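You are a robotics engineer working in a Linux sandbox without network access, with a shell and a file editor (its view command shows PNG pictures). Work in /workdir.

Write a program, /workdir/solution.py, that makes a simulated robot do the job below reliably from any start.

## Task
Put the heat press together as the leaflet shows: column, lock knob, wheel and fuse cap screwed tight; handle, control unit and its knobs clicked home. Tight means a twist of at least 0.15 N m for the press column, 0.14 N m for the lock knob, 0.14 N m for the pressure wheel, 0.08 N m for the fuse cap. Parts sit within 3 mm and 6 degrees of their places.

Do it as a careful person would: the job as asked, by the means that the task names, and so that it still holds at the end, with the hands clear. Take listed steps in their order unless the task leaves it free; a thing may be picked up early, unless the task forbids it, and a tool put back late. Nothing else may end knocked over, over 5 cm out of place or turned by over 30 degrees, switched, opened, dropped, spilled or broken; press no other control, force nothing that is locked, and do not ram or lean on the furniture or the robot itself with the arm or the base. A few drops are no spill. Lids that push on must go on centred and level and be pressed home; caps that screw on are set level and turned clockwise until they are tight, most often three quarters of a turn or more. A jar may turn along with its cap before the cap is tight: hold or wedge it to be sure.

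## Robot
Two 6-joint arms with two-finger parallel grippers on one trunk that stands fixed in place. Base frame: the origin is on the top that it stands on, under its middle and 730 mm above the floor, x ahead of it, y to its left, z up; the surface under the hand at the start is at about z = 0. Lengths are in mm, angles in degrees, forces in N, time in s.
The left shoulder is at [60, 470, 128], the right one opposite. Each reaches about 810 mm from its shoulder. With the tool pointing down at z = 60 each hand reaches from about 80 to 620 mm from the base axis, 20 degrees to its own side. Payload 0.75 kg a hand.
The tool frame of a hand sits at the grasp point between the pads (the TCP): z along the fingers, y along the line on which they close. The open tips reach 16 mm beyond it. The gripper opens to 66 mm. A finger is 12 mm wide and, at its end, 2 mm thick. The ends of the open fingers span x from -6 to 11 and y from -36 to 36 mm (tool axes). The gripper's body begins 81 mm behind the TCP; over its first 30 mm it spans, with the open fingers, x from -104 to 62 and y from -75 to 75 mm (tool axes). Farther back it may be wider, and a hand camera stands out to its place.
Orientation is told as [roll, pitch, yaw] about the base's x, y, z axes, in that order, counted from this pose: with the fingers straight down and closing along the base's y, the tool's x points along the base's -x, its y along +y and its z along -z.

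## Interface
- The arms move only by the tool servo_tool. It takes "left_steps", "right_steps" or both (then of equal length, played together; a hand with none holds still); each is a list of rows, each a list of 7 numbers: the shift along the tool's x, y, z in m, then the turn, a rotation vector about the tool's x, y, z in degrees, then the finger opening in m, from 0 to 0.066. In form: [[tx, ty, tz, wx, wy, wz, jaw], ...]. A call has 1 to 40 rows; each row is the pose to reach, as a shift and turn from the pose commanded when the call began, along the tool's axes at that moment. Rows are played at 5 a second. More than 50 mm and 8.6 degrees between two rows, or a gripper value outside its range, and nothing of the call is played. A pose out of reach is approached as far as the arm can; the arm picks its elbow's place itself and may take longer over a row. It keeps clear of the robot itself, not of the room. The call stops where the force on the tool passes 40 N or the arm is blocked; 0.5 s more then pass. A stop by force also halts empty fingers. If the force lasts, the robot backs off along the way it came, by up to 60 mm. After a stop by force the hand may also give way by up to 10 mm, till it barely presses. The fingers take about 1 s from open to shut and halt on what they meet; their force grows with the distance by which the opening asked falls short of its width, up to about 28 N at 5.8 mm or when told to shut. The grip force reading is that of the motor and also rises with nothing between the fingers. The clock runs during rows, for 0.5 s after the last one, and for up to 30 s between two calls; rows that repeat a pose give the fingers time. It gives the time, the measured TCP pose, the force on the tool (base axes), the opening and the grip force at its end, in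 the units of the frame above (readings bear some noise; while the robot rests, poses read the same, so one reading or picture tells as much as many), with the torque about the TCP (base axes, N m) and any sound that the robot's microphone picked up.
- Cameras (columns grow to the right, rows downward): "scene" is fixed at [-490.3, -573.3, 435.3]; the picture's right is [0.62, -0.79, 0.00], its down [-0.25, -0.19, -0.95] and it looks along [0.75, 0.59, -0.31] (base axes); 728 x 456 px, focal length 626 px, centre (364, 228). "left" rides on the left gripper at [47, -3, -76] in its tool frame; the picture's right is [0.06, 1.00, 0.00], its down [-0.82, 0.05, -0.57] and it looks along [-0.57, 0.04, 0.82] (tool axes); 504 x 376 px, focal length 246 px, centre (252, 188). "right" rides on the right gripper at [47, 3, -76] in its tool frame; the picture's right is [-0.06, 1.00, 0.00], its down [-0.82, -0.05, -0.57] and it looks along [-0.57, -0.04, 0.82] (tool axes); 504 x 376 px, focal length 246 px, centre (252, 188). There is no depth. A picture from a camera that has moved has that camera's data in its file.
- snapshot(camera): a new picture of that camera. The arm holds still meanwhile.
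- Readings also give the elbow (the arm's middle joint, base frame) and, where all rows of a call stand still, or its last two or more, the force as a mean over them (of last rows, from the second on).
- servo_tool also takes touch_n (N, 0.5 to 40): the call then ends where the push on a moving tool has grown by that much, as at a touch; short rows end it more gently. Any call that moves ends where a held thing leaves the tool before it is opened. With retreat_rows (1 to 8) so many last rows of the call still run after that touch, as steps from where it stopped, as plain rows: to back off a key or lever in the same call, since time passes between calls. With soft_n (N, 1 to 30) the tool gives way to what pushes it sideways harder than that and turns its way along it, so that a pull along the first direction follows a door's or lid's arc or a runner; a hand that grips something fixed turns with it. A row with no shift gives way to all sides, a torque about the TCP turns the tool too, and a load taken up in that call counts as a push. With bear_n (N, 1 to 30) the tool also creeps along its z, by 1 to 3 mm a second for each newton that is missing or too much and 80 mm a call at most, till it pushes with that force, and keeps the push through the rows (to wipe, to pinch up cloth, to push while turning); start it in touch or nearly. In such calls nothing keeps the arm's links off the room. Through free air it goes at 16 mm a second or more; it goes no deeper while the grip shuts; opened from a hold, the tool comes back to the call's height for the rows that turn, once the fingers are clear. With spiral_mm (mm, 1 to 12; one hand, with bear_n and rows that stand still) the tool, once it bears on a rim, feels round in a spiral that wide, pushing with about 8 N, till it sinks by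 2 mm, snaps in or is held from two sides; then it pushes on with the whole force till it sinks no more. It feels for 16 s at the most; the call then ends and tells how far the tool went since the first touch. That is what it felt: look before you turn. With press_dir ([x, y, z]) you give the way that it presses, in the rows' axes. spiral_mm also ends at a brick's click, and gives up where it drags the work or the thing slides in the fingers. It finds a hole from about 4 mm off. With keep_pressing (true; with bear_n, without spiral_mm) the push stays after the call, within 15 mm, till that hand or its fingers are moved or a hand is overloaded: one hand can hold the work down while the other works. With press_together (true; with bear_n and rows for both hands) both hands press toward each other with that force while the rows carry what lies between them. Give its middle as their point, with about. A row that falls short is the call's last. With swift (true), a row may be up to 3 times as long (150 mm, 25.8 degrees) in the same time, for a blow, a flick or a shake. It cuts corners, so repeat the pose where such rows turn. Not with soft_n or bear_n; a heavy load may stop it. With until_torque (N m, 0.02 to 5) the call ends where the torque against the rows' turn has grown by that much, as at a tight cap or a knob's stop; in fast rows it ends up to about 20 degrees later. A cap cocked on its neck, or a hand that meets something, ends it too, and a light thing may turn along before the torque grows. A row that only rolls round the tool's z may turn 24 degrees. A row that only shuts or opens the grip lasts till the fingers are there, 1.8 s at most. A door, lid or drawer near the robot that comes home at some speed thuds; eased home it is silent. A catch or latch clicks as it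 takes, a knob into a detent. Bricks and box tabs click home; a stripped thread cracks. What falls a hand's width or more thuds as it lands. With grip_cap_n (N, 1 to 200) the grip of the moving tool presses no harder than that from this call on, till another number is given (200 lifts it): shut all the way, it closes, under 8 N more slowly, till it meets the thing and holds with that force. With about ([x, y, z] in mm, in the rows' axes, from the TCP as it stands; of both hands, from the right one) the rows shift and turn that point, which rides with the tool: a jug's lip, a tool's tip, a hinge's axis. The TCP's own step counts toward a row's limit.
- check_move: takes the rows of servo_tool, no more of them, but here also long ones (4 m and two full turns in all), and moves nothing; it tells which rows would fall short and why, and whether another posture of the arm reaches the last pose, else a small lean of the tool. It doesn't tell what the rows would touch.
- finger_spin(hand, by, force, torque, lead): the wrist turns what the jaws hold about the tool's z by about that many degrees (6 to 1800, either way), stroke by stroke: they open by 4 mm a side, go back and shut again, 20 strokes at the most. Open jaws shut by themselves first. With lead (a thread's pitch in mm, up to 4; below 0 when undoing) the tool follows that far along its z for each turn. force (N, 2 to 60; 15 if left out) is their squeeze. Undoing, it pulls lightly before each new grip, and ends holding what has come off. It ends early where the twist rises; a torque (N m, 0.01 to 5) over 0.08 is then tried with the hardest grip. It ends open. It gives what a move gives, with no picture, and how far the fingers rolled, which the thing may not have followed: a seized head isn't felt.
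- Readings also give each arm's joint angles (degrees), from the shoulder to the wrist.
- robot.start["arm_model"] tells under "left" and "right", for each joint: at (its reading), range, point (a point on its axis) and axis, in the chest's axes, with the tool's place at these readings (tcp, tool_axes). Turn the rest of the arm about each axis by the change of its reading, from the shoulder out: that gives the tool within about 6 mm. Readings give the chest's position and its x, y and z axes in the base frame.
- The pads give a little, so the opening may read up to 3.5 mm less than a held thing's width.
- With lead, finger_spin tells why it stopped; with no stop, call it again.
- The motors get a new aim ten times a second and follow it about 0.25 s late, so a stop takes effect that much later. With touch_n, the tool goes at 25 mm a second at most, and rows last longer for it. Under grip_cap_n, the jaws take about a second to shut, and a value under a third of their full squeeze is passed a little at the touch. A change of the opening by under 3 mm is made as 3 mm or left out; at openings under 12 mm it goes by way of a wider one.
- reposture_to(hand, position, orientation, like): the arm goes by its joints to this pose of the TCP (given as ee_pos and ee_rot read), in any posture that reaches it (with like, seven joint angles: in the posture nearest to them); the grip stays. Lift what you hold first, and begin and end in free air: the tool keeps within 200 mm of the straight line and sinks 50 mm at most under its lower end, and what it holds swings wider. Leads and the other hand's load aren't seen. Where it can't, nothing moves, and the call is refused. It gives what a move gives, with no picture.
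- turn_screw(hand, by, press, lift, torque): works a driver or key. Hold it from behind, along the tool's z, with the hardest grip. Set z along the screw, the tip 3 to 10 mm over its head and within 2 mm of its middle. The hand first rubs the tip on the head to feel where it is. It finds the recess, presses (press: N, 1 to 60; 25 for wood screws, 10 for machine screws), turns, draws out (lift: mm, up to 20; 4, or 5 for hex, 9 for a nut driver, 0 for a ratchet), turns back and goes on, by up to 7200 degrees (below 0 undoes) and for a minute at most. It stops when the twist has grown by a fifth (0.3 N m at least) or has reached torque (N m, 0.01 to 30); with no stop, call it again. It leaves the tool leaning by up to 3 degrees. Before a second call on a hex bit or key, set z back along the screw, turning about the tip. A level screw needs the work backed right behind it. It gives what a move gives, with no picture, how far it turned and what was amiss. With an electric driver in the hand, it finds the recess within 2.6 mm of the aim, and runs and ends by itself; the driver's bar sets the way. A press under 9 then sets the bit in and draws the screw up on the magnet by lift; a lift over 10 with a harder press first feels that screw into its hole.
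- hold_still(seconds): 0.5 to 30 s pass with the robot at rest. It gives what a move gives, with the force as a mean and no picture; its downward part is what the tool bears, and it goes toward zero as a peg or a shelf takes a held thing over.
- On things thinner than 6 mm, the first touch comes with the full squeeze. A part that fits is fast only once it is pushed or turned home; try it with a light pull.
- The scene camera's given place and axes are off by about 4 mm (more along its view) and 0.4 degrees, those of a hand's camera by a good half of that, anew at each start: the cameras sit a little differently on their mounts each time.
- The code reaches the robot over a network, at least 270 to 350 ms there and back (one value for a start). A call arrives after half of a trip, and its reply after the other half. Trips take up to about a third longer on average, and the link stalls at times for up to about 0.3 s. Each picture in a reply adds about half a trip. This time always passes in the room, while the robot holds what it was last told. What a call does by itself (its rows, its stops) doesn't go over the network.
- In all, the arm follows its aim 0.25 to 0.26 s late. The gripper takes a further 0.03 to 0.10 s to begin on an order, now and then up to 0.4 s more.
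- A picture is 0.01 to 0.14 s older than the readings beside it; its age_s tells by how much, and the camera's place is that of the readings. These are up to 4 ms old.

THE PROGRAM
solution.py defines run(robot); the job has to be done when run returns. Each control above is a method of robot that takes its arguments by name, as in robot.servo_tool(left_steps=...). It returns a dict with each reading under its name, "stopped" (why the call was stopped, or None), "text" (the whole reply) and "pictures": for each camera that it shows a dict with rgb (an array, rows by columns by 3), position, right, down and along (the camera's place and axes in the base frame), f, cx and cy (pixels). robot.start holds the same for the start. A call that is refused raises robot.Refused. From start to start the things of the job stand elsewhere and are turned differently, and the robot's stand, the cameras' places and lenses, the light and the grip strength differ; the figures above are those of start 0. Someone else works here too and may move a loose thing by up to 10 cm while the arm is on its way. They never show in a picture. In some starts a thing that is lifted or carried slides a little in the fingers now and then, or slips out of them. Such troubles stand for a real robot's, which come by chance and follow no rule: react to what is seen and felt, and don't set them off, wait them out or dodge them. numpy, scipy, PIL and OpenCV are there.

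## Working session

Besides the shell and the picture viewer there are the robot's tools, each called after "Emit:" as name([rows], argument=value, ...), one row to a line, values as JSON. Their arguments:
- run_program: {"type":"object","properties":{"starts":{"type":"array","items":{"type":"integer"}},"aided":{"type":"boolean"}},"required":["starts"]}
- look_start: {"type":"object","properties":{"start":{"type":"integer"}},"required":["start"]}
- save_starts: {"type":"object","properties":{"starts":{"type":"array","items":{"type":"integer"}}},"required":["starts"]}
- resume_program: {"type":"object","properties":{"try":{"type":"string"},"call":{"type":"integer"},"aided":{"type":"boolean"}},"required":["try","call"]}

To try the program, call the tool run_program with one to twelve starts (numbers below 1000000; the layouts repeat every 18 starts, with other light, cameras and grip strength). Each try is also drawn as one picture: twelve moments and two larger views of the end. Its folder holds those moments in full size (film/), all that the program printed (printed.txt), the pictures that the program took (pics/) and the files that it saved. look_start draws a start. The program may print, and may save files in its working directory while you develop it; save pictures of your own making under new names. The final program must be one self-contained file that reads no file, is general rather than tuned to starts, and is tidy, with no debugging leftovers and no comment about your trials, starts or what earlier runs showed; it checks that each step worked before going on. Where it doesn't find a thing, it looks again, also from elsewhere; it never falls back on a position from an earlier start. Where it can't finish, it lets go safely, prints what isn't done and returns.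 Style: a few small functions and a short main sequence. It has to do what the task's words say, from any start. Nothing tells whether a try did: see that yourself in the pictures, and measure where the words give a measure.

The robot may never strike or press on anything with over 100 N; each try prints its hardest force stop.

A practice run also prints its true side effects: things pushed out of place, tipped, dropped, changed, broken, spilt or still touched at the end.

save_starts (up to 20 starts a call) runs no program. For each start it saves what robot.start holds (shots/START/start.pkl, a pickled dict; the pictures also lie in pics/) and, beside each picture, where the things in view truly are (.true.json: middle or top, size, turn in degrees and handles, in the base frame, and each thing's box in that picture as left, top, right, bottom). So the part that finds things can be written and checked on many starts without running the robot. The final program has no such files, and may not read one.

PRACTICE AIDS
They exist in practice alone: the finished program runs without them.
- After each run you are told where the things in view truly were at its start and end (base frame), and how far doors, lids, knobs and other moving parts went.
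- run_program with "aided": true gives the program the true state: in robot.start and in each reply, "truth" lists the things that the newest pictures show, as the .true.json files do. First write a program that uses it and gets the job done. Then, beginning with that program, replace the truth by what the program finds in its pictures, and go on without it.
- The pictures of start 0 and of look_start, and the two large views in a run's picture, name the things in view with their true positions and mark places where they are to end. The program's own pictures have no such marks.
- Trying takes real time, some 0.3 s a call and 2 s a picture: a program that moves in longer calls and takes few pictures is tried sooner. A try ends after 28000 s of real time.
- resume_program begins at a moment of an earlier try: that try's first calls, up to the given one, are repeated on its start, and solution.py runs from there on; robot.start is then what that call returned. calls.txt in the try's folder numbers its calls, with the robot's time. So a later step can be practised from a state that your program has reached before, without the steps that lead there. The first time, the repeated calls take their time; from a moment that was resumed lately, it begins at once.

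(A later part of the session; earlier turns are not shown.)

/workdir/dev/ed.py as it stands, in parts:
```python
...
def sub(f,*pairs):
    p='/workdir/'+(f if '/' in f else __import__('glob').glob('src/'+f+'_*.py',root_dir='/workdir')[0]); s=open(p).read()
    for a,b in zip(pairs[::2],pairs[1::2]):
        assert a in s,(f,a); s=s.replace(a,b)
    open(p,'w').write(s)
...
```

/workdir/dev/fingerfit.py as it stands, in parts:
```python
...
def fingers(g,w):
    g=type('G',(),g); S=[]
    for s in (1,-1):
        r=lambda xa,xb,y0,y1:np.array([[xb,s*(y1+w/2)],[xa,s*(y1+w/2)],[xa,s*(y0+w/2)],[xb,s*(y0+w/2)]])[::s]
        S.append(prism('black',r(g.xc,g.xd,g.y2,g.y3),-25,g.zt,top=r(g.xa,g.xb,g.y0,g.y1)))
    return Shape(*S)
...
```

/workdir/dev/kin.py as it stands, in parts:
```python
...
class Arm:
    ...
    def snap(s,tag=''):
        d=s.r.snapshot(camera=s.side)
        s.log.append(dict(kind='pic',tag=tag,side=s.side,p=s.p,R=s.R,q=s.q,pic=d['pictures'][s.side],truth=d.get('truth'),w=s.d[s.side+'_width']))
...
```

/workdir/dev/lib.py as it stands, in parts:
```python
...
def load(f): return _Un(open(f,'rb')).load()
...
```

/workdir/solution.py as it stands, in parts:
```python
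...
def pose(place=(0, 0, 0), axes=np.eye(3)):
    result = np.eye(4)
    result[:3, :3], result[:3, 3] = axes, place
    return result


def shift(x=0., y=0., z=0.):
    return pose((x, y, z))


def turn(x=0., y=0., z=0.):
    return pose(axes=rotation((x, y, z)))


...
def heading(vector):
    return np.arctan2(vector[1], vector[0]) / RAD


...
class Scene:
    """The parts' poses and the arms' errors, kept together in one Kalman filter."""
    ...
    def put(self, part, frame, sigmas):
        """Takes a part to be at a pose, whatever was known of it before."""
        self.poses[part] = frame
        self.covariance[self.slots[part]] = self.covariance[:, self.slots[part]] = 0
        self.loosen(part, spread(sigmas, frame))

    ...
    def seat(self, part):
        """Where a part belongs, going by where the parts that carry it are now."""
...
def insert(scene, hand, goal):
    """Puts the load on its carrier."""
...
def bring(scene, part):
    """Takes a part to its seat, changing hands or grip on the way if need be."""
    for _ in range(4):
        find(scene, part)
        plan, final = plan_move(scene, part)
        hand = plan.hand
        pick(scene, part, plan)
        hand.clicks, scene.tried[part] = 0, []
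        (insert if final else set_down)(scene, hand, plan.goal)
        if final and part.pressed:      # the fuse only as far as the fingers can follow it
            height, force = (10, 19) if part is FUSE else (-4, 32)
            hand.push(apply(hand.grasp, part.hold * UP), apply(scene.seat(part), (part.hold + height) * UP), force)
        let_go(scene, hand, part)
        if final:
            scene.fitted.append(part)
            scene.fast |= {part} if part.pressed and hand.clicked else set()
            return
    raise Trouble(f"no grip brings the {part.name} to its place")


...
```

```bash
cd /workdir; cat src/i_find* src/f_scene*
```

```text
# ---------------------------------------------------------------- finding the parts

CHART_SIZE = (320, 596)
CHART_TO_TABLE = np.array([[2., 0, -40], [0, 2, -572], [0, 0, 1]])
CHART_CELLS = np.dstack([*np.indices(CHART_SIZE[::-1])[::-1], np.ones(CHART_SIZE[::-1])])
TELLING_COLOURS = ["teal", "black", "red", "blue", "orange", "gold", "wood"]
SEARCH_ORDER = [*TRAYS, ARM, PAD, HEAD, WHEEL, COLUMN, ROD, FUSE, TUBE, UNIT, PLATEN, TIME_KNOB, HEAT_KNOB,
                SPRING, LOCK, GRIP, CAP]       # what is found is no longer mistaken for a later one
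# The deviations of a part that rests level, of one that may rest on an edge, and of one seen propped up.
LEVEL, ASKEW, PROPPED = (3, 3, .4, .2, .2, 4), (3, 3, 3, 7, 7, 4), (2, 2, 2, 2, 2, 2)
FLOORS = [part.shape[0] for part in (BASE, *TRAYS)]


def colour_share(tints, colour):
    """From 0 to 1, how much rather each tint is this colour than another."""
    light, red, blue = cv2.split(tints)
    if colour == "mirror":      # it has no colour, but a slender thing stands out from the ground
        grey = (200 * light - 240).clip(0, 255).astype(np.uint8)
        return np.tanh(cv2.absdiff(grey, cv2.medianBlur(grey, 31)) / np.float32(10)) ** 2
    if colour not in TELLING_COLOURS:
        return 0 * light
    likeness = [np.exp(-30 * np.sqrt((light - a) ** 2 + (red - b) ** 2 + (blue - c) ** 2))
                for a, b, c in tint([COLOURS[name] for name in (*TELLING_COLOURS, "pale")])]
    return likeness[TELLING_COLOURS.index(colour)] / sum(likeness)


def unexplained(scene, view):
    """The pixels that show neither the fingers nor a thing that is known, unless it is a bare floor."""
    covered, to_camera = view.hidden.copy(), inverse(view.camera)
    for shape, frame in scene.placed():
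        for solid in shape:
            corners = apply(to_camera @ frame, np.linspace(solid.edges[:, :3], solid.edges[:, 3:6], 9).reshape(-1, 3))
            if len(corners := corners[corners[:, 2] > 20]):
                outline = cv2.convexHull(view.pixels(corners).round().astype(np.int32))
                cv2.polylines(covered, [outline], True, 1, 5)
                if solid not in FLOORS:
                    cv2.fillConvexPoly(covered, outline, 1)
    return 1 - covered


def chart(scene, views, height, colour):
    """What the views agree on in the level plane at a height: a colour, and the run of edges."""
    total, weights = 0, .3
    for view in views:
        lens = np.vstack([np.c_[view.focal * np.eye(2), view.centre], UP])
        plane = lens @ (inverse(view.camera) @ shift(z=height))[:3, [0, 1, 3]] @ CHART_TO_TABLE
        image, usable = (cv2.warpPerspective(each, np.linalg.inv(plane), CHART_SIZE)
                         for each in (view.image, unexplained(scene, view)))
        depth, tints = (CHART_CELLS @ plane[2]).astype(np.float32), tint(image)
        weight = cv2.erode(usable, np.ones((3, 3))) * (depth > 0) / (1 + np.square(depth / 450) ** 2)
        dx, dy = (cv2.Sobel(tints, -1, *order) / 4 for order in ((1, 0), (0, 1)))
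        xx, xy, yy = channel_sum(dx * dx), channel_sum(dx * dy), channel_sum(dy * dy)
        runs = [xx - yy, 2 * xy] / (xx + yy + 6e-4)
        total, weights = total + weight * [colour_share(tints, colour), *runs], weights + weight
    return total / weights


def stencils(outline):
    """The patterns that a thing with this outline leaves in the three layers of a chart."""
    half = int(norm(outline, axis=1).max() / 2) + 5
    inside = np.zeros((8 * half + 4,) * 2, np.float32)
    cv2.fillConvexPoly(inside, cv2.convexHull((2 * outline + 4 * half + 1.5).round().astype(np.int32)), 1)
    inside = cv2.resize(inside, None, fx=.25, fy=.25, interpolation=cv2.INTER_AREA)
    around = cv2.dilate(inside, cv2.getStructuringElement(cv2.MORPH_ELLIPSE, (7, 7))) - inside
    dy, dx = np.gradient(cv2.GaussianBlur(inside, (0, 0), .8))
    runs = np.array([dx * dx - dy * dy, 2 * dx * dy]) / (dx * dx + dy * dy).sum()
    return inside / inside.sum() - around / around.sum(), *runs


def likely_places(scene, views, shape, attitude, free):
    """Where and how turned a shape in some attitude matches the chart best, with the scores."""
    main = max(shape, key=lambda solid: np.ptp(solid.corners, axis=0).prod())
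    _, y, z = apply(attitude, main.corners).T
    layers = chart(scene, views, z[y > y.max() - .01].max() + 2, "metal" if shape is PLATEN.shape else main.colour)
    corners = apply(attitude, np.vstack([solid.corners for solid in shape if solid.colour == main.colour]))
    radius = norm(corners[:, :2], axis=1).max()
    yaws = np.arange(0, 180, np.clip(220 // radius, 2, 15)) if radius > 1.1 * corners[:, 1].max() else [0]
    scores = np.array([sum(cv2.filter2D(layer, -1, stencil) for layer, stencil in
                           zip(layers, stencils(apply(turn(z=yaw), corners)[:, :2]))) for yaw in yaws])
    best = scores.max(0) * free
    peaks = (best == cv2.dilate(best, np.ones((15, 15)))) & (best > max(.25, .6 * best.max()))
    for row, column in sorted(zip(*np.nonzero(peaks)), key=lambda cell: -best[cell])[:6]:
        x, y, _ = CHART_TO_TABLE @ (column, row, 1)
        yield best[row, column], shift(x, y) @ turn(z=yaws[scores[:, row, column].argmax()])


def guesses(scene, part, views):
    """Poses at which the views suggest a part, each with its score and its deviations."""
    relief, shape = Relief(scene), part.stand if part in scene.in_stand else part.shape
    free = (relief.under(CHART_CELLS.reshape(-1, 3) @ CHART_TO_TABLE.T) < 26).reshape(CHART_SIZE[::-1])
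    loose = part in LEAFLET_ORDER and part not in scene.in_stand
    for attitude in attitudes(part)[:3 if loose else 1]:
        lying = attitude[2, 2] < .5
        for score, place in likely_places(scene, views, shape, attitude, free):
            under, *around = (relief.under(apply(place, k * apply(attitude, part.corners))) for k in (.6, 1.1, 1.3, 1.5))
            floor = np.median([*under[under < 15], 5]) * (part in LEAFLET_ORDER)
            askew = part.turns > 4 and loose and np.ptp(around) > 3 and not (lying and shape[0].colour == "mirror")
            sigmas = ASKEW if askew else LEVEL
            ends = part.turns == 1 or (lying and not part.reversible)
            for yaw in range(0, 360, 90 if part is BASE else 180 if ends else 360):
                yield score * (.7 if lying else 1), shift(z=floor) @ place @ turn(z=yaw) @ attitude, sigmas
    for stand in (frame for fixture, frame in scene.fixtures if fixture is part.stand):
        yield .45, stand, (.3, .3, .5, 1, 1, 1)
        yield .35, shift(z=part.stand[0].upper[0, 2]) @ stand, (6, 6, .5, 1, 1, 1)


def best_views(views, part, frame):
    """The views that show some of a part, the most telling first."""
    def worth(view):
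        corners = apply(inverse(view.camera) @ frame, part.corners)
        return view.shows(view.pixels(corners)).mean() ** 2 / corners[:, 2].mean()

    return [view for view in sorted(views, key=worth, reverse=True) if worth(view) > 2e-4]


def propped_guesses(scene, part, views, options):
    """The best guesses over again, fitted at any height and tilt, for a part that rests on other things."""
    for (score, frame, _), height in product(sorted(options, key=lambda option: -option[0])[:6], (7, 20)):
        scene.put(part, shift(z=height) @ frame, (5, 5, 5, 9, 9, 5))
        for view in best_views(views, part, frame)[:2]:
            if (result := scene.sight(view, part, learn=False)).good:
                yield score, result.pose, PROPPED


def landings(scene, part):
    """The poses in which a long part comes to rest, level or leaning, round the place where it fell."""
    relief, lost = Relief(scene, but=part), scene.fallen[part]
    underside = lattice(np.linspace(-.5, .5, 30), np.linspace(-.5, .5, 14), [-.5]) * part.size
    tips = [turn(x, y) for x, y in product((0, -3, 3), repeat=2)]
    for place in lost[:2, 3] + lattice(range(-64, 65, 16), range(-64, 65, 16)):
        middle = shift(*place) @ turn(z=heading(lost[:3, 0]))
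        for _ in range(18):
            middle = max((middle @ tip for tip in tips), key=lambda frame: relief.clearance(apply(frame, underside)))
        yield shift(z=-relief.clearance(apply(middle, underside))) @ middle @ pose(-part.top / 2)


def fallen_guesses(scene, part, views):
    """The landings that fit the views best, for a part that may lie on top of the press or lean on it."""
    fits = []
    for frame in landings(scene, part):
        scene.put(part, frame, (8, 8, 4, 8, 8, 9))
        fits += [scene.sight(view, part, learn=False) for view in best_views(views, part, frame)[:2]]
    fits.sort(key=lambda each: each.good * each.quality * each.count)
    return [(.35, each.pose, PROPPED) for each in fits[-12:]]


def locate(scene, part, views, least=.45):
    """Finds a part in the views, wherever and however it rests. Tells whether it is there."""
    def rated(score, frame, sigmas):
        scene.put(part, frame, sigmas)
        fits = [scene.sight(view, part, learn=False) for view in best_views(views, part, frame)[:3]]
        count = sum(each.count for each in fits) + 20
        quality = sum(each.quality * each.count for each in fits) / count - (sigmas is PROPPED) * 2.7 / np.sqrt(count)
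        judged(part, score, frame, quality)  #D
        trust = 1.6 ** (part.matches(frame, before) - part.matches(frame, scene.tried[part]))
        return quality * score * trust * (quality > least), quality, frame, sigmas

    before = [scene.poses.pop(part)] if part in scene.poses else []
    if not views:
        return False
    options = [(.35, frame, ASKEW if frame[2, 3] > 30 else (2, 2, .5, .5, .5, 2)) for frame in before]
    options += guesses(scene, part, views)
    best = max(starmap(rated, options), key=itemgetter(0), default=(0, 0))
    if best[1] < .7 and part in LEAFLET_ORDER:
        best = max([best, *starmap(rated, propped_guesses(scene, part, views, options))], key=itemgetter(0))
    if best[1] < .7 and part in scene.fallen and part.long:
        best = max([best, *starmap(rated, fallen_guesses(scene, part, views))], key=itemgetter(0))
    scene.poses.pop(part, None)
    judged(part)  #D
    if best[0]:
        if best[3] is PROPPED: P("   PROPPED", pstr(best[2]))  #D
        scene.put(part, *best[2:])
        for view in best_views(views, part, best[2])[:3]:
            scene.sight(view, part)
    return best[0] > 0


def locate_anew(scene, parts, views):
    for part in parts:
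        scene.poses.pop(part, None)
    for part in parts:
        locate(scene, part, views)


def look_from(scene, hand, tool):
    hand.jaw = 66
    travel(scene, hand, tool)
    return hand.look()


def survey(scene, swivel=0):
    """Views of the whole work area from high above, and higher still where the press is in the way."""
    relief, points, views = Relief(scene), hand_points(66), []
    for hand, waist, (shoulder, elbow, wrist) in product(scene.hands, (15, 45, 75), ((-11, 95, 116), (22, 62, 112))):
        q = np.array([waist, shoulder, elbow, 0, wrist, swivel])
        q = min(q, raised(hand, q, 60), key=lambda q: relief.cost(arm_points(hand, q, points) - 15 * UP) > 5)
        with suppress(Trouble):
            views.append(look_from(scene, hand, hand.frames(q)[-1]))
    return views


def close_views(scene, part, axis=None):
    """Views of a part from nearby, roughly along an axis if one is given, each taken when it is asked for."""
    for hand, tool in viewpoints(scene, apply(scene.poses[part], part.top / 2), 125 + .6 * norm(part.size)):
        if axis is None or abs(axis @ tool[:3, :3] @ SIGHT_LINE) > .5:
            yield look_from(scene, hand, tool)


def inspect(scene, part, *others):
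    """Sights a part from two sides, and the others along with it. Tells whether it is there."""
    sightings = 0
    for view in islice(close_views(scene, part), 4):
        for other in others[::-1]:
            scene.sight(view, other)
        sightings += scene.sight(view, part).good
        if sightings == 2:
            break
    return sightings > 0


def calibration_views(scene, hand, target):
    """Views of a target with the wrist in very different postures."""
    views = []
    for lean, roll, spin in ((15, 0, 0), (10, 15, -70), (15, -10, -140), (30, -20, 0), (5, -15, 70), (15, 15, 140)):
        for more in range(0, 50, 5):
            tool = facing(hand, target, 270, lean + more, spin, roll)
            if comfortable(hand.posture(tool)) and tool[2, 3] > 160 and tool[0, 3] < 410:
                views.append(look_from(scene, hand, tool))
                break
    return views


def calibrate(scene, views):
    """Learns the arms' errors and the base's pose from views of it, in two passes."""
    prior = scene.covariance.copy()
    for view in views[::4]:
        scene.sight_fingers(view)
    if not locate(scene, BASE, views):
        return False
    for share in (.3, 1):
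        scene.covariance = prior * share
        scene.put(BASE, scene.poses[BASE], (3, 3, .3, .1, .1, 1))
        for view in views[::4]:
            scene.sight_fingers(view)
        found = [view.hand for view in best_views(views, BASE, scene.poses[BASE]) if scene.sight(view, BASE).good]
    return all(found.count(hand) > 2 for hand in scene.hands)


def find_all(scene):
    """Surveys the table, tunes the arms on the base and finds the trays and the loose parts."""
    for swivel in (0, 60, -60):
        views = survey(scene, swivel)
        scene.poses.pop(BASE, None)
        for _, frame, _ in islice(guesses(scene, BASE, views), 1):
            views += [view for hand in scene.hands[::-1] for view in calibration_views(scene, hand, frame[:3, 3])]
        if calibrate(scene, views):
            break
    else:
        raise Trouble("the base is not to be seen")
    scene.fixtures.append((LEAFLET, shift(y=scene.poses[BASE][1, 3])))
    surveyed(views)  #D
    locate_anew(scene, SEARCH_ORDER, views[:12])
    scene.fixtures += [(TRAY_GUARD, scene.poses[tray]) for tray in TRAYS if tray in scene.poses]


def support(scene, view, part, frame):
    """How well a view bears out a pose: by a dark bore in the part's underside, and by the grip's outline."""
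    result = fit(view, part.shape, frame, spread(ASKEW if part is GRIP else LEVEL, frame), scene.placed(but=part))
    frame = inverse(view.camera) @ result.pose
    rings = view.pixels(np.array([apply(frame, bore(diameter).upper) for diameter in (3, 6, 9, 12, 14, 16.5)]))
    light = channel_sum(sample(view.image, rings))
    darkness = .55 - np.percentile(light[:-1], 6) / (np.median(light[-1]) + 1)
    visible = angle_between(frame[:3, 2], frame[:3, 3]) < 65 and view.shows(rings[0]).all()
    return darkness * visible + result.quality * (part is GRIP)


def tell_ends(scene, part, known, views):
    """Makes sure which way round a knob or the grip rests, since its two ends look much alike."""
    if part is not GRIP and known[:3, 2] @ scene.poses[part][:3, 2] < -.5:
        scene.put(part, scene.poses[part] @ part.upended, LEVEL)
    frame, evidence = scene.poses[part], 0
    for view in chain(views, islice(close_views(scene, part, frame[:3, 2]), 3)):
        evidence += support(scene, view, part, frame) - support(scene, view, part, frame @ part.upended)
        P("   bore evidence %.2f" % evidence)  #D
        if abs(evidence) > .25:
            break
    if evidence < -.15:
        P("   UPENDED", evidence)  #D
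        scene.put(part, frame @ part.upended, LEVEL)
        for view in views:
            scene.sight(view, part)


def leads(scene, part):
    """Poses at which to look for a part: the one last known, then those that new surveys suggest."""
    alike = [each for each in SEARCH_ORDER if each not in scene.fitted and each.shape[0].colour == part.shape[0].colour]
    if part in scene.poses and part.matches(scene.poses[part], scene.tried[part]) < 2:
        yield scene.poses[part]
    for swivel in (0, 70, -70):
        locate_anew(scene, alike, views := survey(scene, swivel))
        for _ in range(3):
            if part in scene.poses or locate(scene, part, views, least=.25):
                yield scene.poses[part]


def find(scene, part):
    """Makes sure from nearby where a part is."""
    for lead in leads(scene, part):
        if locate(scene, part, views := list(islice(close_views(scene, part), 2))):
            if part in KNOBS or part is GRIP:
                tell_ends(scene, part, lead, views)
            scene.tried[part].append(scene.poses[part])
            return
        scene.tried[part] += [lead] * 2
    raise Trouble(f"the {part.name} is not to be seen")


# ---------------------------------------------------------------- where things are

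SIGHT_SIGMAS = (.25, .25, .4, .2, .2, .15)


class Scene:
    """The parts' poses and the arms' errors, kept together in one Kalman filter."""

    def __init__(self, robot):
        self.hands = left, right = [Hand(robot, side) for side in SIGN]
        left.other, right.other = right, left
        self.poses, self.fixtures, self.fitted = {}, [(ROOM, np.eye(4))], [BASE]
        self.in_stand, self.fast = {part for part in PARTS if part.stand}, set()
        self.fallen = {}        # the poses at which parts have slipped out of the fingers
        self.tried = {part: [] for part in PARTS}       # the poses at which it has been sought in vain
        self.slots = {hand: 18 * k + np.arange(18) for k, hand in enumerate(self.hands)}
        self.slots.update({part: 36 + 6 * k + np.arange(6) for k, part in enumerate(PARTS)})
        self.covariance = np.diag(np.r_[ERROR_SIGMAS, ERROR_SIGMAS, np.zeros(6 * len(PARTS))] ** 2)

    def shape(self, part):
        return part.shape + list(part.stand) * (part in self.in_stand)

    def placed(self, but=None):
        return self.fixtures + [(self.shape(part), frame)
                                for part, frame in self.poses.items() if part is not but]

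    def loosen(self, thing, covariance):
        self.covariance[np.ix_(self.slots[thing], self.slots[thing])] += covariance

    def put(self, part, frame, sigmas):
        """Takes a part to be at a pose, whatever was known of it before."""
        self.poses[part] = frame
        self.covariance[self.slots[part]] = self.covariance[:, self.slots[part]] = 0
        self.loosen(part, spread(sigmas, frame))

    def shake(self, parts, pivot, sigmas):
        """Allows for the parts having slid and turned about the pivot as one."""
        effect = np.zeros((len(self.covariance), 3))
        for part in parts:
            frame = self.poses[part]
            moves = np.vstack([np.eye(6)[:2], np.r_[np.cross(UP, frame[:3, 3] - pivot) * RAD, UP]])
            effect[self.slots[part]] = (moves @ np.kron(np.eye(2), frame[:3, :3])).T * sigmas
        self.covariance += effect @ effect.T

    def disturb(self):
        """After a touch the press may have slid on the table, and its arm swung on the column."""
        self.shake(self.fitted, self.poses[BASE][:3, 3], (1.5, 1.5, .7))
        if ARM in self.fitted:
            swinging = [part for part in (HEAD, SPRING, ARM, WHEEL, ROD, GRIP) if part in self.fitted]
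            self.shake(swinging, self.poses[COLUMN][:3, 3], (.2, .2, 3))
            self.shake([HEAD], self.poses[HEAD][:3, 3], (.3, .3, 3))
        elif HEAD in self.fitted:
            self.shake([HEAD], self.poses[HEAD][:3, 3], (1.5, 1.5, 1))

    def seat(self, part):
        """Where a part belongs, going by where the parts that carry it are now."""
        frame = self.poses[part.carrier] @ part.seat
        place, along = frame[:3, 3], frame[:3, 0]
        if part is ARM:
            column, post = (apply(self.poses[each], each.top - 15 * UP)[:2] for each in (COLUMN, HEAD))
            along = unit(column - post)
            place = np.r_[column - ARM_HOLE[0] * along, place[2]]
        return pose(place) @ turn(z=heading(along))

    def miss(self, part):
        """The twist from a part's seat to where it is."""
        frame = inverse(self.seat(part)) @ self.poses[part]
        spin = turn(z=-heading(frame[:3, 0])) if part.turns > 4 else \
            max(part.spins, key=lambda spin: np.trace(frame @ spin))
        return to_twist(frame @ spin)

    def correct(self, jacobian, doubt, guess, result):
        """Spreads what a fit found over all that is estimated."""
        gain = np.linalg.solve(doubt, jacobian @ self.covariance).T
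        step = gain @ to_twist(inverse(guess) @ result.pose)
        left = np.linalg.inv(np.linalg.inv(doubt) + result.information)
        self.covariance -= gain @ (doubt - left) @ gain.T
        self.covariance = (self.covariance + self.covariance.T) / 2
        for hand in self.hands:
            hand.errors = hand.errors + step[self.slots[hand]]
        for part, frame in self.poses.items():
            self.poses[part] = frame @ from_twist(step[self.slots[part]])

    def sight_fingers(self, view):
        """Fixes the camera's place on the gripper from where the picture shows the fingertips."""
        hand, tool = view.hand, view.tool
        view.hidden[:] = 1
        view.hidden[90:215, 100:-100] = 0
        jacobian = np.zeros((6, len(self.covariance)))
        jacobian[:, self.slots[hand][12:]] = -hand.error_jacobian(view.q, tool)[:, 12:]
        doubt = jacobian @ self.covariance @ jacobian.T + spread((.3, .3, .4, .2, .2, .2))
        fingers = [finger(side, view.opening) for side in (1, -1)]
        result = max((fit(view, fingers, pose(depth * view.camera[:3, 2]) @ tool, doubt) for depth in range(-8, 9, 4)),
                     key=lambda each: each.quality)
        if result.quality > .8:
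            self.correct(jacobian, doubt, tool, result)
        view.hidden = view.finger_mask()

    def sight(self, view, part, learn=True):
        """Looks for a part near where it should be and, if it is there, learns from that."""
        hand, guess = view.hand, self.poses[part]
        jacobian = np.zeros((6, len(self.covariance)))
        jacobian[:, self.slots[part]] = np.eye(6)
        jacobian[:, self.slots[hand]] = -hand.error_jacobian(view.q, guess)
        eye = (inverse(guess) @ view.camera)[:3, 3]
        depth = np.r_[eye * norm(eye) * .6 / (view.focal * max(part.size[0], 20)), 0, 0, 0]
        doubt = jacobian @ self.covariance @ jacobian.T + spread(SIGHT_SIGMAS) + np.outer(depth, depth)
        others = self.placed(but=part)
        if hand.load:
            others.append((hand.load.shape, view.tool @ hand.grasp))
        result = fit(view, self.shape(part), guess, doubt, others)
        if part is SPRING:      # its coils leave gaps in the outline
            result.quality *= 1.25 if abs(guess[2, 2]) > .5 else 1.5
        if result.good and learn:
            self.correct(jacobian, doubt, guess, result)
        if learn: seen(self, view, part, guess, result)  #D
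        return result
```

```bash
cd /workdir; cat dev/ed.py; cat dev/final.sh; sed -n 1,132p src/c_parts*
```

```text
import re
def sub(f,*pairs):
    p='/workdir/'+(f if '/' in f else __import__('glob').glob('src/'+f+'_*.py',root_dir='/workdir')[0]); s=open(p).read()
    for a,b in zip(pairs[::2],pairs[1::2]):
        assert a in s,(f,a); s=s.replace(a,b)
    open(p,'w').write(s)
def fn(f,new):
    """replace a def (top level or method) by name"""
    p='/workdir/'+(f if '/' in f else __import__('glob').glob('src/'+f+'_*.py',root_dir='/workdir')[0]); s=open(p).read()
    new=new.strip('\n'); ind,name=re.match(r'( *)def (\w+)',new).groups()
    m=re.search(r'^%sdef %s\(.*?\n(?=\n*^ {0,%d}\S|\n*\Z)'%(ind,name,len(ind)),s,re.S|re.M); assert m,name
    open(p,'w').write(s[:m.start()]+new+'\n'+s[m.end():])
#!/bin/bash
cd /workdir; cat src/*.py | grep -v '#D$' | python3 -c "import sys; print(sys.stdin.read().rstrip())" > solution.py; python3 -m py_compile solution.py; wc -l solution.py
# ---------------------------------------------------------------- the kit

@dataclass(eq=False)
class Part:
    """A part stands on z = 0 of its own frame and is gripped across its y."""
    name: str
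    shape: list
    carrier: "Part" = None      # the part that gives it its place
    seat: np.ndarray = None     # that place, in the carrier's frame
    entry: float = 0.           # how far above the seat it meets the carrier
    rest: float = 0.            # how far above the seat it is first let go
    width: float = 0.           # between the fingers
    hold: float = 0.            # height of the grip
    weight: float = 0.          # N
    squeeze: float = 200.       # N that the grip may have
    turns: int = 24             # in how many ways round its z it looks the same
    reversible: bool = False    # whether it is the same end for end
    pitch: float = 0.           # of its thread
    twist: float = 0.           # N m that make it tight
    pressed: bool = False
    stand: tuple = ()           # the wooden block that it comes in

    def __post_init__(self):
        self.corners = np.vstack([solid.corners for solid in self.shape])
        self.size = np.ptp(self.corners, axis=0)
        self.long = self.size[0] > 60
        self.top = UP * self.corners[:, 2].max()
        edges = np.vstack([solid.edges for solid in self.shape])
        points = np.linspace(edges[:, :3], edges[:, 3:6], 30).reshape(-1, 3)
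        self.cloud = points[np.unique(points // 6, axis=0, return_index=True)[1]]
        self.bearers = [self.carrier, *self.carrier.bearers] if self.carrier else []
        self.spins = [turn(z=360 * k / self.turns) for k in range(self.turns)]
        self.upended = pose(self.top) @ turn(y=180)
        self.spins += [self.upended @ spin for spin in self.spins if self.reversible]

    def span(self, grasp):
        """How wide it is between the fingers, at this pose in the tool's frame."""
        return self.size[2] if abs(grasp[1, 2]) > .5 else self.width

    def opening(self, grasp):
        return min(self.span(grasp) + 10, 66)

    def matches(self, frame, others):
        """How many of the other poses put it in about the same place as this one."""
        return sum(norm(apply(frame - other, self.top / 2)) < 6 + self.size.max() / 4 for other in others)


def bore(diameter, z=0.):
    return drum("hole", diameter, z - .05, z)


def dial(colour, x):
    return [drum(colour, 30.9, 46.6, 46.65, (x, 0)), drum("white", 25.1, 46.6, 46.7, (x, 0)),
            drum("metal", 5.9, 46.6, 56.5, (x, 0))]


ARM_OUTLINE = np.array([(75, 14.2), (66, 20), (-66, 20), (-75, 14.2)])
ARROW = np.array([(46.7, 0), (32.4, 8.2), (32.4, -8.2)])
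BOSS, POST, SOCKET = (-40, 65), (-40, -45), (78.6, -10)
ARM_HOLE = np.array([55., 0, 0])        # for the column
COLUMN_SHOULDER = 27.       # how far above its seat the press arm meets the column's full width

BASE = Part("base", [
    box("teal", 239.1, 209.2, 6.5, 12.4), drum("teal", 41.8, 12.4, 44.4, BOSS),
    drum("hole", 14.7, 44.4, 44.45, BOSS), box("teal", 69.2, 39.3, 12.4, 42.5, POST),
    box("metal", 49, 22.4, 42.5, 48.2, POST), *rim("black", 63.2, 117.5, 3, 12.4, 20, SOCKET)],
    turns=1)
COLUMN = Part("press column", [
    drum("mirror", 14, 0, 12), drum("mirror", 23.7, 12, 115), drum("mirror", 23.7, 115, 116.5, top=21),
    drum("black", 21, 116.5, 116.55), drum("mirror", 7.8, 116.5, 131.2)],
    BASE, shift(*BOSS, 33.4), entry=11, rest=8, width=24, hold=100, weight=1.6, pitch=2, twist=.15,
    stand=(box("wood", 40.3, 40.3, -2, 11.8),))
TUBE = Part("spacer tube", [drum("black", 34.9, .5, 78.5)],
            COLUMN, shift(z=11.6), entry=119, width=35, hold=62, weight=.9, reversible=True)
PLATEN = Part("lower platen", [
    box("mirror", 119.2, 55.5, .5, 15.85), box("metal", 119.2, 55.5, 15.85, 15.9),
    *rim("metal", 119.2, 55.5, 2.6, 15.9, 18.5),
    *(box("black", .05, 50.3, 15.9, 18.45, (x, 0)) for x in (-56.97, 56.97))],
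    BASE, shift(*POST, 40.3), entry=8.5, width=56, hold=12, weight=1.3, turns=2)
PAD = Part("silicone pad", [box("red", 112.9, 48.9, .7, 10.8)],
           BASE, shift(*POST, 56), entry=3.5, width=49, hold=12, weight=.5, squeeze=8, turns=2)
HEAD = Part("heater head", [
    box("black", 114, 53.9, .7, 4), box("black", 111.7, 50.2, 4, 29), box("mirror", 12, 12, 29, 82),
    drum("mirror", 7, 82, 96.7), prism("yellow", ARROW, 29, 29.05), prism("yellow", -ARROW, 29, 29.05)],
    BASE, shift(*POST, 68), entry=8, width=12, hold=66, weight=1.6, turns=2)
SPRING = Part("coil spring", [drum("gold", 23.9, .7, 23)],
              HEAD, shift(z=30), entry=67, width=24, hold=14, reversible=True)
ARM = Part("press arm", [
    prism("teal", np.vstack([ARM_OUTLINE, -ARM_OUTLINE]), .5, 26), drum("hole", 10.1, 26, 26.05),
    drum("hole", 24.3, 26, 26.05, (55, 0)), box("hole", 12.4, 12.4, 26, 26.05, (-55, 0))],
    BASE, shift(-40, 10, 124) @ turn(z=90), entry=41, width=40, hold=14, weight=1.4, turns=1)
WHEEL = Part("pressure wheel", [drum("orange", 18, 0, 7), drum("orange", 45.2, 7, 20.8), bore(7.5)],
             ARM, shift(-55, 0, 26), entry=15, rest=5, width=46, hold=15, pitch=1.25, twist=.14)
LOCK = Part("lock knob", [
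    drum("black", 18, 0, 7.5), drum("black", 31.5, 7.5, 19.8), drum("black", 28.2, 19.8, 21.9)],
    ARM, shift(55, 0, 26.5), entry=15, rest=7.5, width=32, hold=15, pitch=1.25, twist=.14)
ROD = Part("handle rod", [drum("mirror", 9.8, 0, 84.5)],
           ARM, shift(z=8), entry=18, rest=1, width=10, hold=66, pressed=True, reversible=True,
           stand=(box("wood", 30.2, 30.2, 0, 20.4),))
GRIP = Part("handle grip", [
    drum("black", 23.9, 0, 20), drum("black", 23.9, 20, 39, top=26.7), drum("black", 26.7, 39, 43.5, top=26.1),
    drum("black", 26.1, 43.5, 45.7, top=20.5), bore(9.5)],
    ROD, shift(z=65), entry=20, rest=1, width=24, hold=17, pressed=True)
UNIT = Part("control unit", [
    box("white", 110.4, 56.3, .5, 46.6), *dial("red", -36), *dial("blue", 2),
    drum("gold", 13.4, 46.6, 52, (38.1, 0)), drum("hole", 7.8, 52, 52.05, (38.1, 0))],
    BASE, shift(*SOCKET, 13) @ turn(z=90), entry=7.5, rest=1, width=56, hold=32, weight=1.4,
    turns=1, pressed=True)
FUSE = Part("fuse", [drum("mirror", 6, 0, 32)],
            UNIT, shift(38.1, 0, 22), entry=30, rest=24.5, width=6, hold=28, pressed=True,
            reversible=True, stand=(box("wood", 24.2, 24.2, 0, 12.4),))
TIME_KNOB = Part("time knob", [drum("blue", 21.5, .6, 15.4), bore(6.4, .6)],
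                 UNIT, shift(2, 0, 47), entry=10, rest=1, width=22, hold=11, pressed=True)
HEAT_KNOB = Part("heat knob", [drum("red", 21.5, .6, 15.4), bore(6.4, .6)],
                 UNIT, shift(-36, 0, 47), entry=10, rest=1, width=22, hold=11, pressed=True)
CAP = Part("fuse cap", [drum("black", 20.4, .6, 13.4)],
           UNIT, shift(38.1, 0, 47), entry=6.5, rest=2, width=21, hold=10.5, pitch=1.25, twist=.08)
LEAFLET_ORDER = [COLUMN, TUBE, PLATEN, PAD, HEAD, SPRING, ARM, WHEEL, LOCK, ROD, GRIP, UNIT, FUSE,
                 TIME_KNOB, HEAT_KNOB, CAP]
KNOBS = [WHEEL, LOCK, TIME_KNOB, HEAT_KNOB, CAP]
TRAYS = [Part("tray", [box("pale", 320, 260, 0, 5), *rim("white", 320, 260, 3, 5, 13)], turns=2)
         for _ in range(2)]
PARTS = [BASE, *LEAFLET_ORDER, *TRAYS]

# What the hands keep away from: the wall, the robot's own mast and feet, the leaflet and the trays' rims.
ROOM = [box("pale", 1200, 100, 0, 900, (300, -675)), drum("black", 110, 0, 700)] + [
    drum("black", diameter, 0, height, at[:2])
    for at in SHOULDER.values() for diameter, height in ((220, 30), (130, 150))]
LEAFLET = [box("pale", 24, 500, 0, 34 * (k + 1), (531 + 24 * k, 0)) for k in range(8)]
TRAY_GUARD = rim("white", 320, 260, 3, 13, 18)
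```

```bash
cd /workdir; cat src/e_hand*; ls runs | tail -12; cat runs/056_start114/printed.txt
```

```text
# ---------------------------------------------------------------- the hands

PAD_POINT = np.array([4., 0., 9.])      # where the fingers hold a part, in the tool's frame
FINGERTIP = np.array([6., 0., 15.])
# An arm's errors: six joint offsets, then the twists of its shoulder and of its camera's mount.
ERROR_SIGMAS = np.array([.6, .6, .6, 3, 2, 3, 4, 4, 3, .6, .6, .3, 1.8, 1.8, 3.2, .2, .2, .2])
DRIFT_SIGMAS = np.r_[np.zeros(6), .4, .4, .15, np.zeros(9)]     # from one posture to the next
# By how much friction keeps each joint behind its command.
JOINT_LAG = np.array([.15, .4, .2, .2, .26, .25])
LAG_BY_SAG = np.array([0, .5, .5, .3, .1, 0])
JOINT_GIVE = np.array([1.33, .216, .252, 2.7, 1.55, 5.5])       # degrees for a N m


class Trouble(Exception):
    """A step did not go as planned."""


def picture_pose(picture):
    u, _, v = np.linalg.svd(np.column_stack([picture[k] for k in ("right", "down", "along")]))
    return pose(picture["position"], u @ v)


class Hand:
    """One arm, steered by its joints. Poses that it takes and gives are true ones, not readings."""

    def __init__(self, robot, side):
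        self.robot, self.side, self.jaw, self.command = robot, side, 66., None
        self.errors, self.clicks, self.shunned = np.zeros(18), 0, []
        self.other = self.load = self.grasp = self.source = None
        self.given_mount = inverse(read_pose(robot.start, side)) \
            @ picture_pose(robot.start["pictures"][side])
        self.read(robot.start)

    @property
    def mount(self):
        return self.given_mount @ from_twist(self.errors[12:])

    @property
    def footing(self):
        return pose(SHOULDER[self.side]) @ from_twist(self.errors[6:12]) @ pose(-SHOULDER[self.side])

    @property
    def tool(self):
        return self.frames(self.q)[-1]

    @property
    def clicked(self):
        return self.clicks > 0

    def grips(self, part, grasp):
        return -4 < self.width - part.span(grasp) < 1.5

    def frames(self, q):
        return self.footing @ joint_frames(self.side, q + self.errors[:6])

    def posture(self, tool):
        return joint_angles(self.side, inverse(self.footing) @ tool) - self.errors[:6]

    def error_jacobian(self, q, frame):
        """The twist of a frame that rides on the camera, for a unit of each of the arm's errors."""
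        frames, sign, zero = self.frames(q), SIGN[self.side], np.zeros((3, 3))
        camera = frames[-1] @ self.mount
        joints = [sign * frames[k, :3, 2] if k in (0, 3, 5) else frames[k, :3, 1] for k in range(6)]
        axes = np.vstack([joints, zero, np.eye(3), zero, camera[:3, :3].T])
        pivots = np.vstack([frames[:6, :3, 3], [frames[0, :3, 3]] * 6, [camera[:3, 3]] * 6])
        slides = np.vstack([zero, zero, np.eye(3), zero, camera[:3, :3].T, zero])
        slides += np.cross(axes, frame[:3, 3] - pivots) * RAD
        return np.c_[slides @ frame[:3, :3], axes @ frame[:3, :3]].T

    def read(self, reply):
        self.q = joint_angles(self.side, read_pose(reply, self.side))
        self.width, self.angles = reply[self.side + "_width"], list(reply[self.side + "_joint angles"])
        self.force = np.array(reply[self.side + "_wrist_force"])
        self.torque = np.array(reply[self.side + "_torque"])
        self.listen(reply)

    def listen(self, reply):
        sounds = reply["text"].partition("heard:")[2].partition("\n")[0]
        self.clicks += sounds.count("snap") - sounds.count("pop")

    def call(self, control, **arguments):
        try:
            reply = control(**arguments)
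        except self.robot.Refused as refusal:
            raise Trouble(f"a move of the {self.side} hand was refused") from refusal
        self.read(reply)
        return reply

    def look(self):
        reply = self.robot.snapshot(camera=self.side)
        self.listen(reply)
        return View(self, reply["pictures"][self.side])

    def levers(self, q, point):
        """How far a point of the tool moves for a degree of each joint."""
        frame = pose(apply(self.frames(q)[-1], point))
        return self.error_jacobian(q, frame)[:3, :6].T

    def give(self, q, point):
        """How far the joints give under a newton that pulls a point of the tool down."""
        return -JOINT_GIVE * self.levers(q, point)[:, 2] / RAD / 1000

    def aim(self, q, motion):
        """The command under which the joints come to rest at q, moving in the given directions."""
        upper, fore = np.sin((q[1] + UPPER_ARM_BEND) * RAD), np.sin((q[1] + q[2]) * RAD)
        sag = np.array([0, 1.1 * upper + .65 * fore, .42 * fore, 0, 0, 0])
        if self.load:
            sag += self.load.weight * self.give(q, PAD_POINT)
        return q - sag + (JOINT_LAG + LAG_BY_SAG * np.abs(sag)) * np.sign(motion)

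    def take_command(self):
        """Makes the commanded pose known by commanding the present one anew."""
        command = self.aim(self.q, 0)
        tool = joint_frames(self.side, command)[-1]
        angles = Rotation.from_matrix((tool @ TOOL_DOWN)[:3, :3]).as_euler("xyz", degrees=True)
        self.call(self.robot.reposture_to, hand=self.side, position=tool[:3, 3].tolist(),
                  orientation=angles.tolist(), like=self.angles)
        self.command = command

    def steps(self, rows, jaw):
        """Joint commands as the robot takes them: as steps of the tool from the last command."""
        back = inverse(joint_frames(self.side, self.command)[-1])
        twists = [to_twist(back @ joint_frames(self.side, q)[-1]) for q in rows]
        for before, twist in zip(twists, twists[1:]):       # a turn counts on beyond half a circle
            twist[3:] -= 360 * unit(twist[3:]) * (norm(twist[3:] - before[3:]) > 180)
        return {self.side + "_steps": [np.r_[t[:3] / 1000, t[3:], jaw / 1000].tolist() for t in twists]}

    def allows(self, tools, jaw):
        """Whether the robot would let the hand go to these poses, near as they are to its own body."""
        if self.command is None:
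            self.take_command()
        rows = [self.posture(tool) for tool in tools]
        rows = self.between(self.command, rows[0], 150) + rows[1:]
        return "fall short" not in self.robot.check_move(**self.steps(rows, jaw))["text"]

    def play(self, commands, **options):
        """Plays joint commands, split into rows that are short enough. Tells why it stopped."""
        if self.command is None:
            self.take_command()
        rows = [self.command]
        for command in commands:
            rows += self.between(rows[-1], command, 48) or [command]
        for first in range(1, len(rows), 40):
            batch = rows[first:first + 40]
            reply = self.call(self.robot.servo_tool, **self.steps(batch, self.jaw), **options)
            if reply["stopped"] or "out of reach" in reply["text"]:
                self.other.command = None       # a stop resets the commands of both arms
                self.take_command()
                return reply["stopped"] or "out of reach"
            self.command = batch[-1]
        played(self, rows)  #D
        return None

    def follow(self, postures, rest=3, bear=0.):
        """Moves through the postures, taking up each joint's friction and bearing down by some N."""
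        path = np.array([self.q, *postures])
        motions = np.diff(path, axis=0) * (np.ptp(path, axis=0) > .03)
        commands = [self.aim(q, motion) + bear * self.give(q, PAD_POINT)
                    for q, motion in zip(path, [motions[0], *motions])]
        return self.play(commands + commands[-1:] * rest)

    def line(self, tool, pace=10.):
        """Moves the tool in a straight line, by pace mm a row."""
        start = self.tool
        twist = to_twist(inverse(start) @ tool)
        count = int(max(norm(twist[:3]) / pace, norm(twist[3:]) / 7)) + 1
        return self.follow([self.posture(start @ from_twist(twist * k / count))
                            for k in range(1, count + 1)])

    def between(self, start, goal, pace=42.):
        """Postures a row apart that turn all joints evenly from the start to the goal."""
        frames = [joint_frames(self.side, q)[-1] for q in np.linspace(start, goal, 5)]
        steps = 4 * np.array([to_twist(inverse(a) @ b) for a, b in zip(frames, frames[1:])])
        degrees = pace / (2.2 if np.array_equal(start[:5], goal[:5]) else 5.8)
        count = max(norm(steps[:, :3], axis=1).max() / pace, norm(steps[:, 3:], axis=1).max() / degrees)
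        return list(np.linspace(start, goal, int(np.ceil(count - 1e-6)) + 1)[1:])

    def lowered(self, q, depth):
        """The posture in which the shoulder alone has taken the tool down by so much."""
        return q - np.eye(6)[1] * depth / self.levers(q, PAD_POINT)[1, 2]

    def dip(self, depth):
        """Lowers the tool by the shoulder alone, with 10 N at most; the other joints stay as they are."""
        goal, most = self.lowered(self.q, depth), 10 * self.give(self.q, PAD_POINT)[1]
        self.follow(np.linspace(self.q, goal, 3 + int(abs(depth) / 2))[1:], rest=2)
        for _ in range(3):
            short = (goal - self.q)[1] * np.sign(depth)
            more = min(short, most - (self.command - self.aim(self.q, depth))[1] * np.sign(depth))
            if more > .12:
                self.play([self.command + np.eye(6)[1] * more * np.sign(depth)] * 3)

    def settle(self, target, point, tolerance):
        """Nudges the wrist till a dip would bring a point of the tool down on the target."""
        for _ in range(8):
            levers = self.levers(self.q, point)
            slant = (np.eye(3) - np.outer(UP, levers[1] / levers[1, 2]))[:, :2]
            levers, miss = levers @ slant, (apply(self.tool, point) - target) @ slant
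            settling(miss, _, tolerance)  #D
            if norm(miss) < tolerance:
                return
            if norm(miss) > 3:
                self.line(shift(*-miss) @ self.tool)
                continue
            eager = levers * np.array([.002, 0, .002, 1, 1, 0])[:, None]
            motion = eager @ np.linalg.solve(levers.T @ eager + .01 * np.eye(2), -miss)
            motion *= np.abs(motion) * norm(levers, axis=1) > .15
            goal = self.q + motion
            if self.play([self.aim(goal, motion)] * 4 + [self.aim(goal, 0)]):
                return

    def hover(self, tool, height, point, tolerance):
        """Goes to where a dip by about the height will bring the tool to this pose."""
        with suppress(Trouble):     # the commanded pose drifts a little from call to call
            self.take_command()
        above = self.frames(self.lowered(self.posture(tool), -height))[-1]
        miss = apply(above, point) - apply(self.tool, point)
        if max(norm(miss[:2]) / 3, abs(miss[2]) / 3, norm(rotation_vector(inverse(above) @ self.tool))) > 1:
            self.line(above, pace=5)
        if (sunk := (above - self.tool)[2, 3]) > 3:
            self.dip(-sunk)
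        self.settle(apply(tool, point), point, tolerance)

    def seek(self):
        """Feels round in a spiral, bearing down lightly, and follows the load into any hole that it finds."""
        self.take_command()
        self.play([self.command] * 10, bear_n=2, spiral_mm=5, press_dir=(-self.tool[2, :3]).tolist())
        self.take_command()

    def push(self, point, bottom, most):
        """Presses a point of the tool straight down, as hard as it takes, till it snaps or is at the bottom."""
        start, force = self.tool, -4 * UP
        miss = apply(start, point) - bottom
        while miss[2] > 0 and -force[2] <= most and not self.clicked:
            q = self.posture(pose(bottom + miss[2] * UP - apply(start, point)) @ start)
            levers = self.levers(q, point)
            give = JOINT_GIVE[:, None] * levers / RAD / 1000
            goal = self.aim(q, -give[:, 2].round(3)) + give @ force
            if self.play([*np.linspace(self.command, goal, 4)[1:], goal, goal]):
                break
            before, miss = miss[2], apply(self.tool, point) - bottom
            P("   push", force, self.force, miss)  #D
            aside = .92 * force[:2] - .6 * np.linalg.solve((levers.T @ give)[:2, :2], miss[:2])
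            limit = 4 - .6 * force[2] * norm(start[:2, 2])      # a leaning wrist gives way sideways
            force = np.r_[np.clip(aside, -limit, limit), force[2] - 3 * (before - miss[2] < .7)]
        self.play(np.linspace(self.command, self.aim(self.q, 0), 5)[1:])

    def set_jaw(self, opening, **options):
        self.jaw = float(np.clip(opening, 0, 66))
        self.play([self.aim(self.q, 0)] * 5, **options)


055_start98
055_start99
056_start109
056_start110
056_start111
056_start112
056_start113
056_start114
056_start115
056_start116
056_start117
056_start94
Gave up: the handle rod does not sit in its place. Not fitted: handle rod, handle grip, control unit, fuse, time knob, heat knob, fuse cap.
```

```bash
cd /workdir; python3 - <<'E'
import sys; sys.path.insert(0,'dev')
from ed import *
sub('j','''            scene.fast |= {part} if part.pressed and hand.clicked else set()
''','''            if part.pressed and hand.clicked:
                scene.snap(part)
''')
sub('f','''    def miss(self, part):
''','''    def snap(self, part):
        """Takes a part that has clicked to be fast in its seat, however it sat in the fingers."""
        frame = pose(self.seat(part)[:3, 3]) @ turn(z=heading(self.poses[part][:3, 0]))
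        self.put(part, frame, (1, 1, 1.5, 1, 1, .1 if part.turns > 4 else 1))
        self.fast.add(part)

    def miss(self, part):
''')
E
dev/final.sh; diff dev/final_v2.py solution.py; cp solution.py dev/final_v3.py; cp -r src src_bak_ctx16
python3 - <<'E'
import importlib.util, numpy as np, pickle, glob
spec=importlib.util.spec_from_file_location('s','/workdir/solution.py'); s=importlib.util.module_from_spec(spec)
import sys; sys.modules['s']=s; spec.loader.exec_module(s)
class R: pass
r=R(); r.start=pickle.load(open(sorted(glob.glob('/workdir/shots/*/start.pkl'))[0],'rb'))
sc=s.Scene(r)
sc.put(s.BASE, s.shift(385,141,0)@s.turn(z=12), (1,)*6)
for p in s.LEAFLET_ORDER:
    sc.put(p, sc.seat(p)@s.shift(1,-2,15)@s.turn(x=2,z=1), (1,)*6)
    if p.pressed:
        sc.snap(p); print(p.name, sc.miss(p).round(2))
    else: sc.put(p, sc.seat(p), (1,)*6)
print([p.name for p in sc.fast])
E
```

```text
1886 solution.py
853a854,859
>     def snap(self, part):
>         """Takes a part that has clicked to be fast in its seat, however it sat in the fingers."""
>         frame = pose(self.seat(part)[:3, 3]) @ turn(z=heading(self.poses[part][:3, 0]))
>         self.put(part, frame, (1, 1, 1.5, 1, 1, .1 if part.turns > 4 else 1))
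>         self.fast.add(part)
> 
1802c1808,1809
<             scene.fast |= {part} if part.pressed and hand.clicked else set()
---
>             if part.pressed and hand.clicked:
>                 scene.snap(part)
handle rod [0. 0. 0. 0. 0. 0.]
handle grip [ 0.  0.  0.  0.  0. -0.]
control unit [0. 0. 0. 0. 0. 1.]
fuse [ 0.  0.  0.  0.  0. -0.]
time knob [ 0.  0.  0.  0.  0. -0.]
heat knob [ 0.  0.  0.  0.  0. -0.]
['fuse', 'heat knob', 'handle rod', 'control unit', 'time knob', 'handle grip']
```

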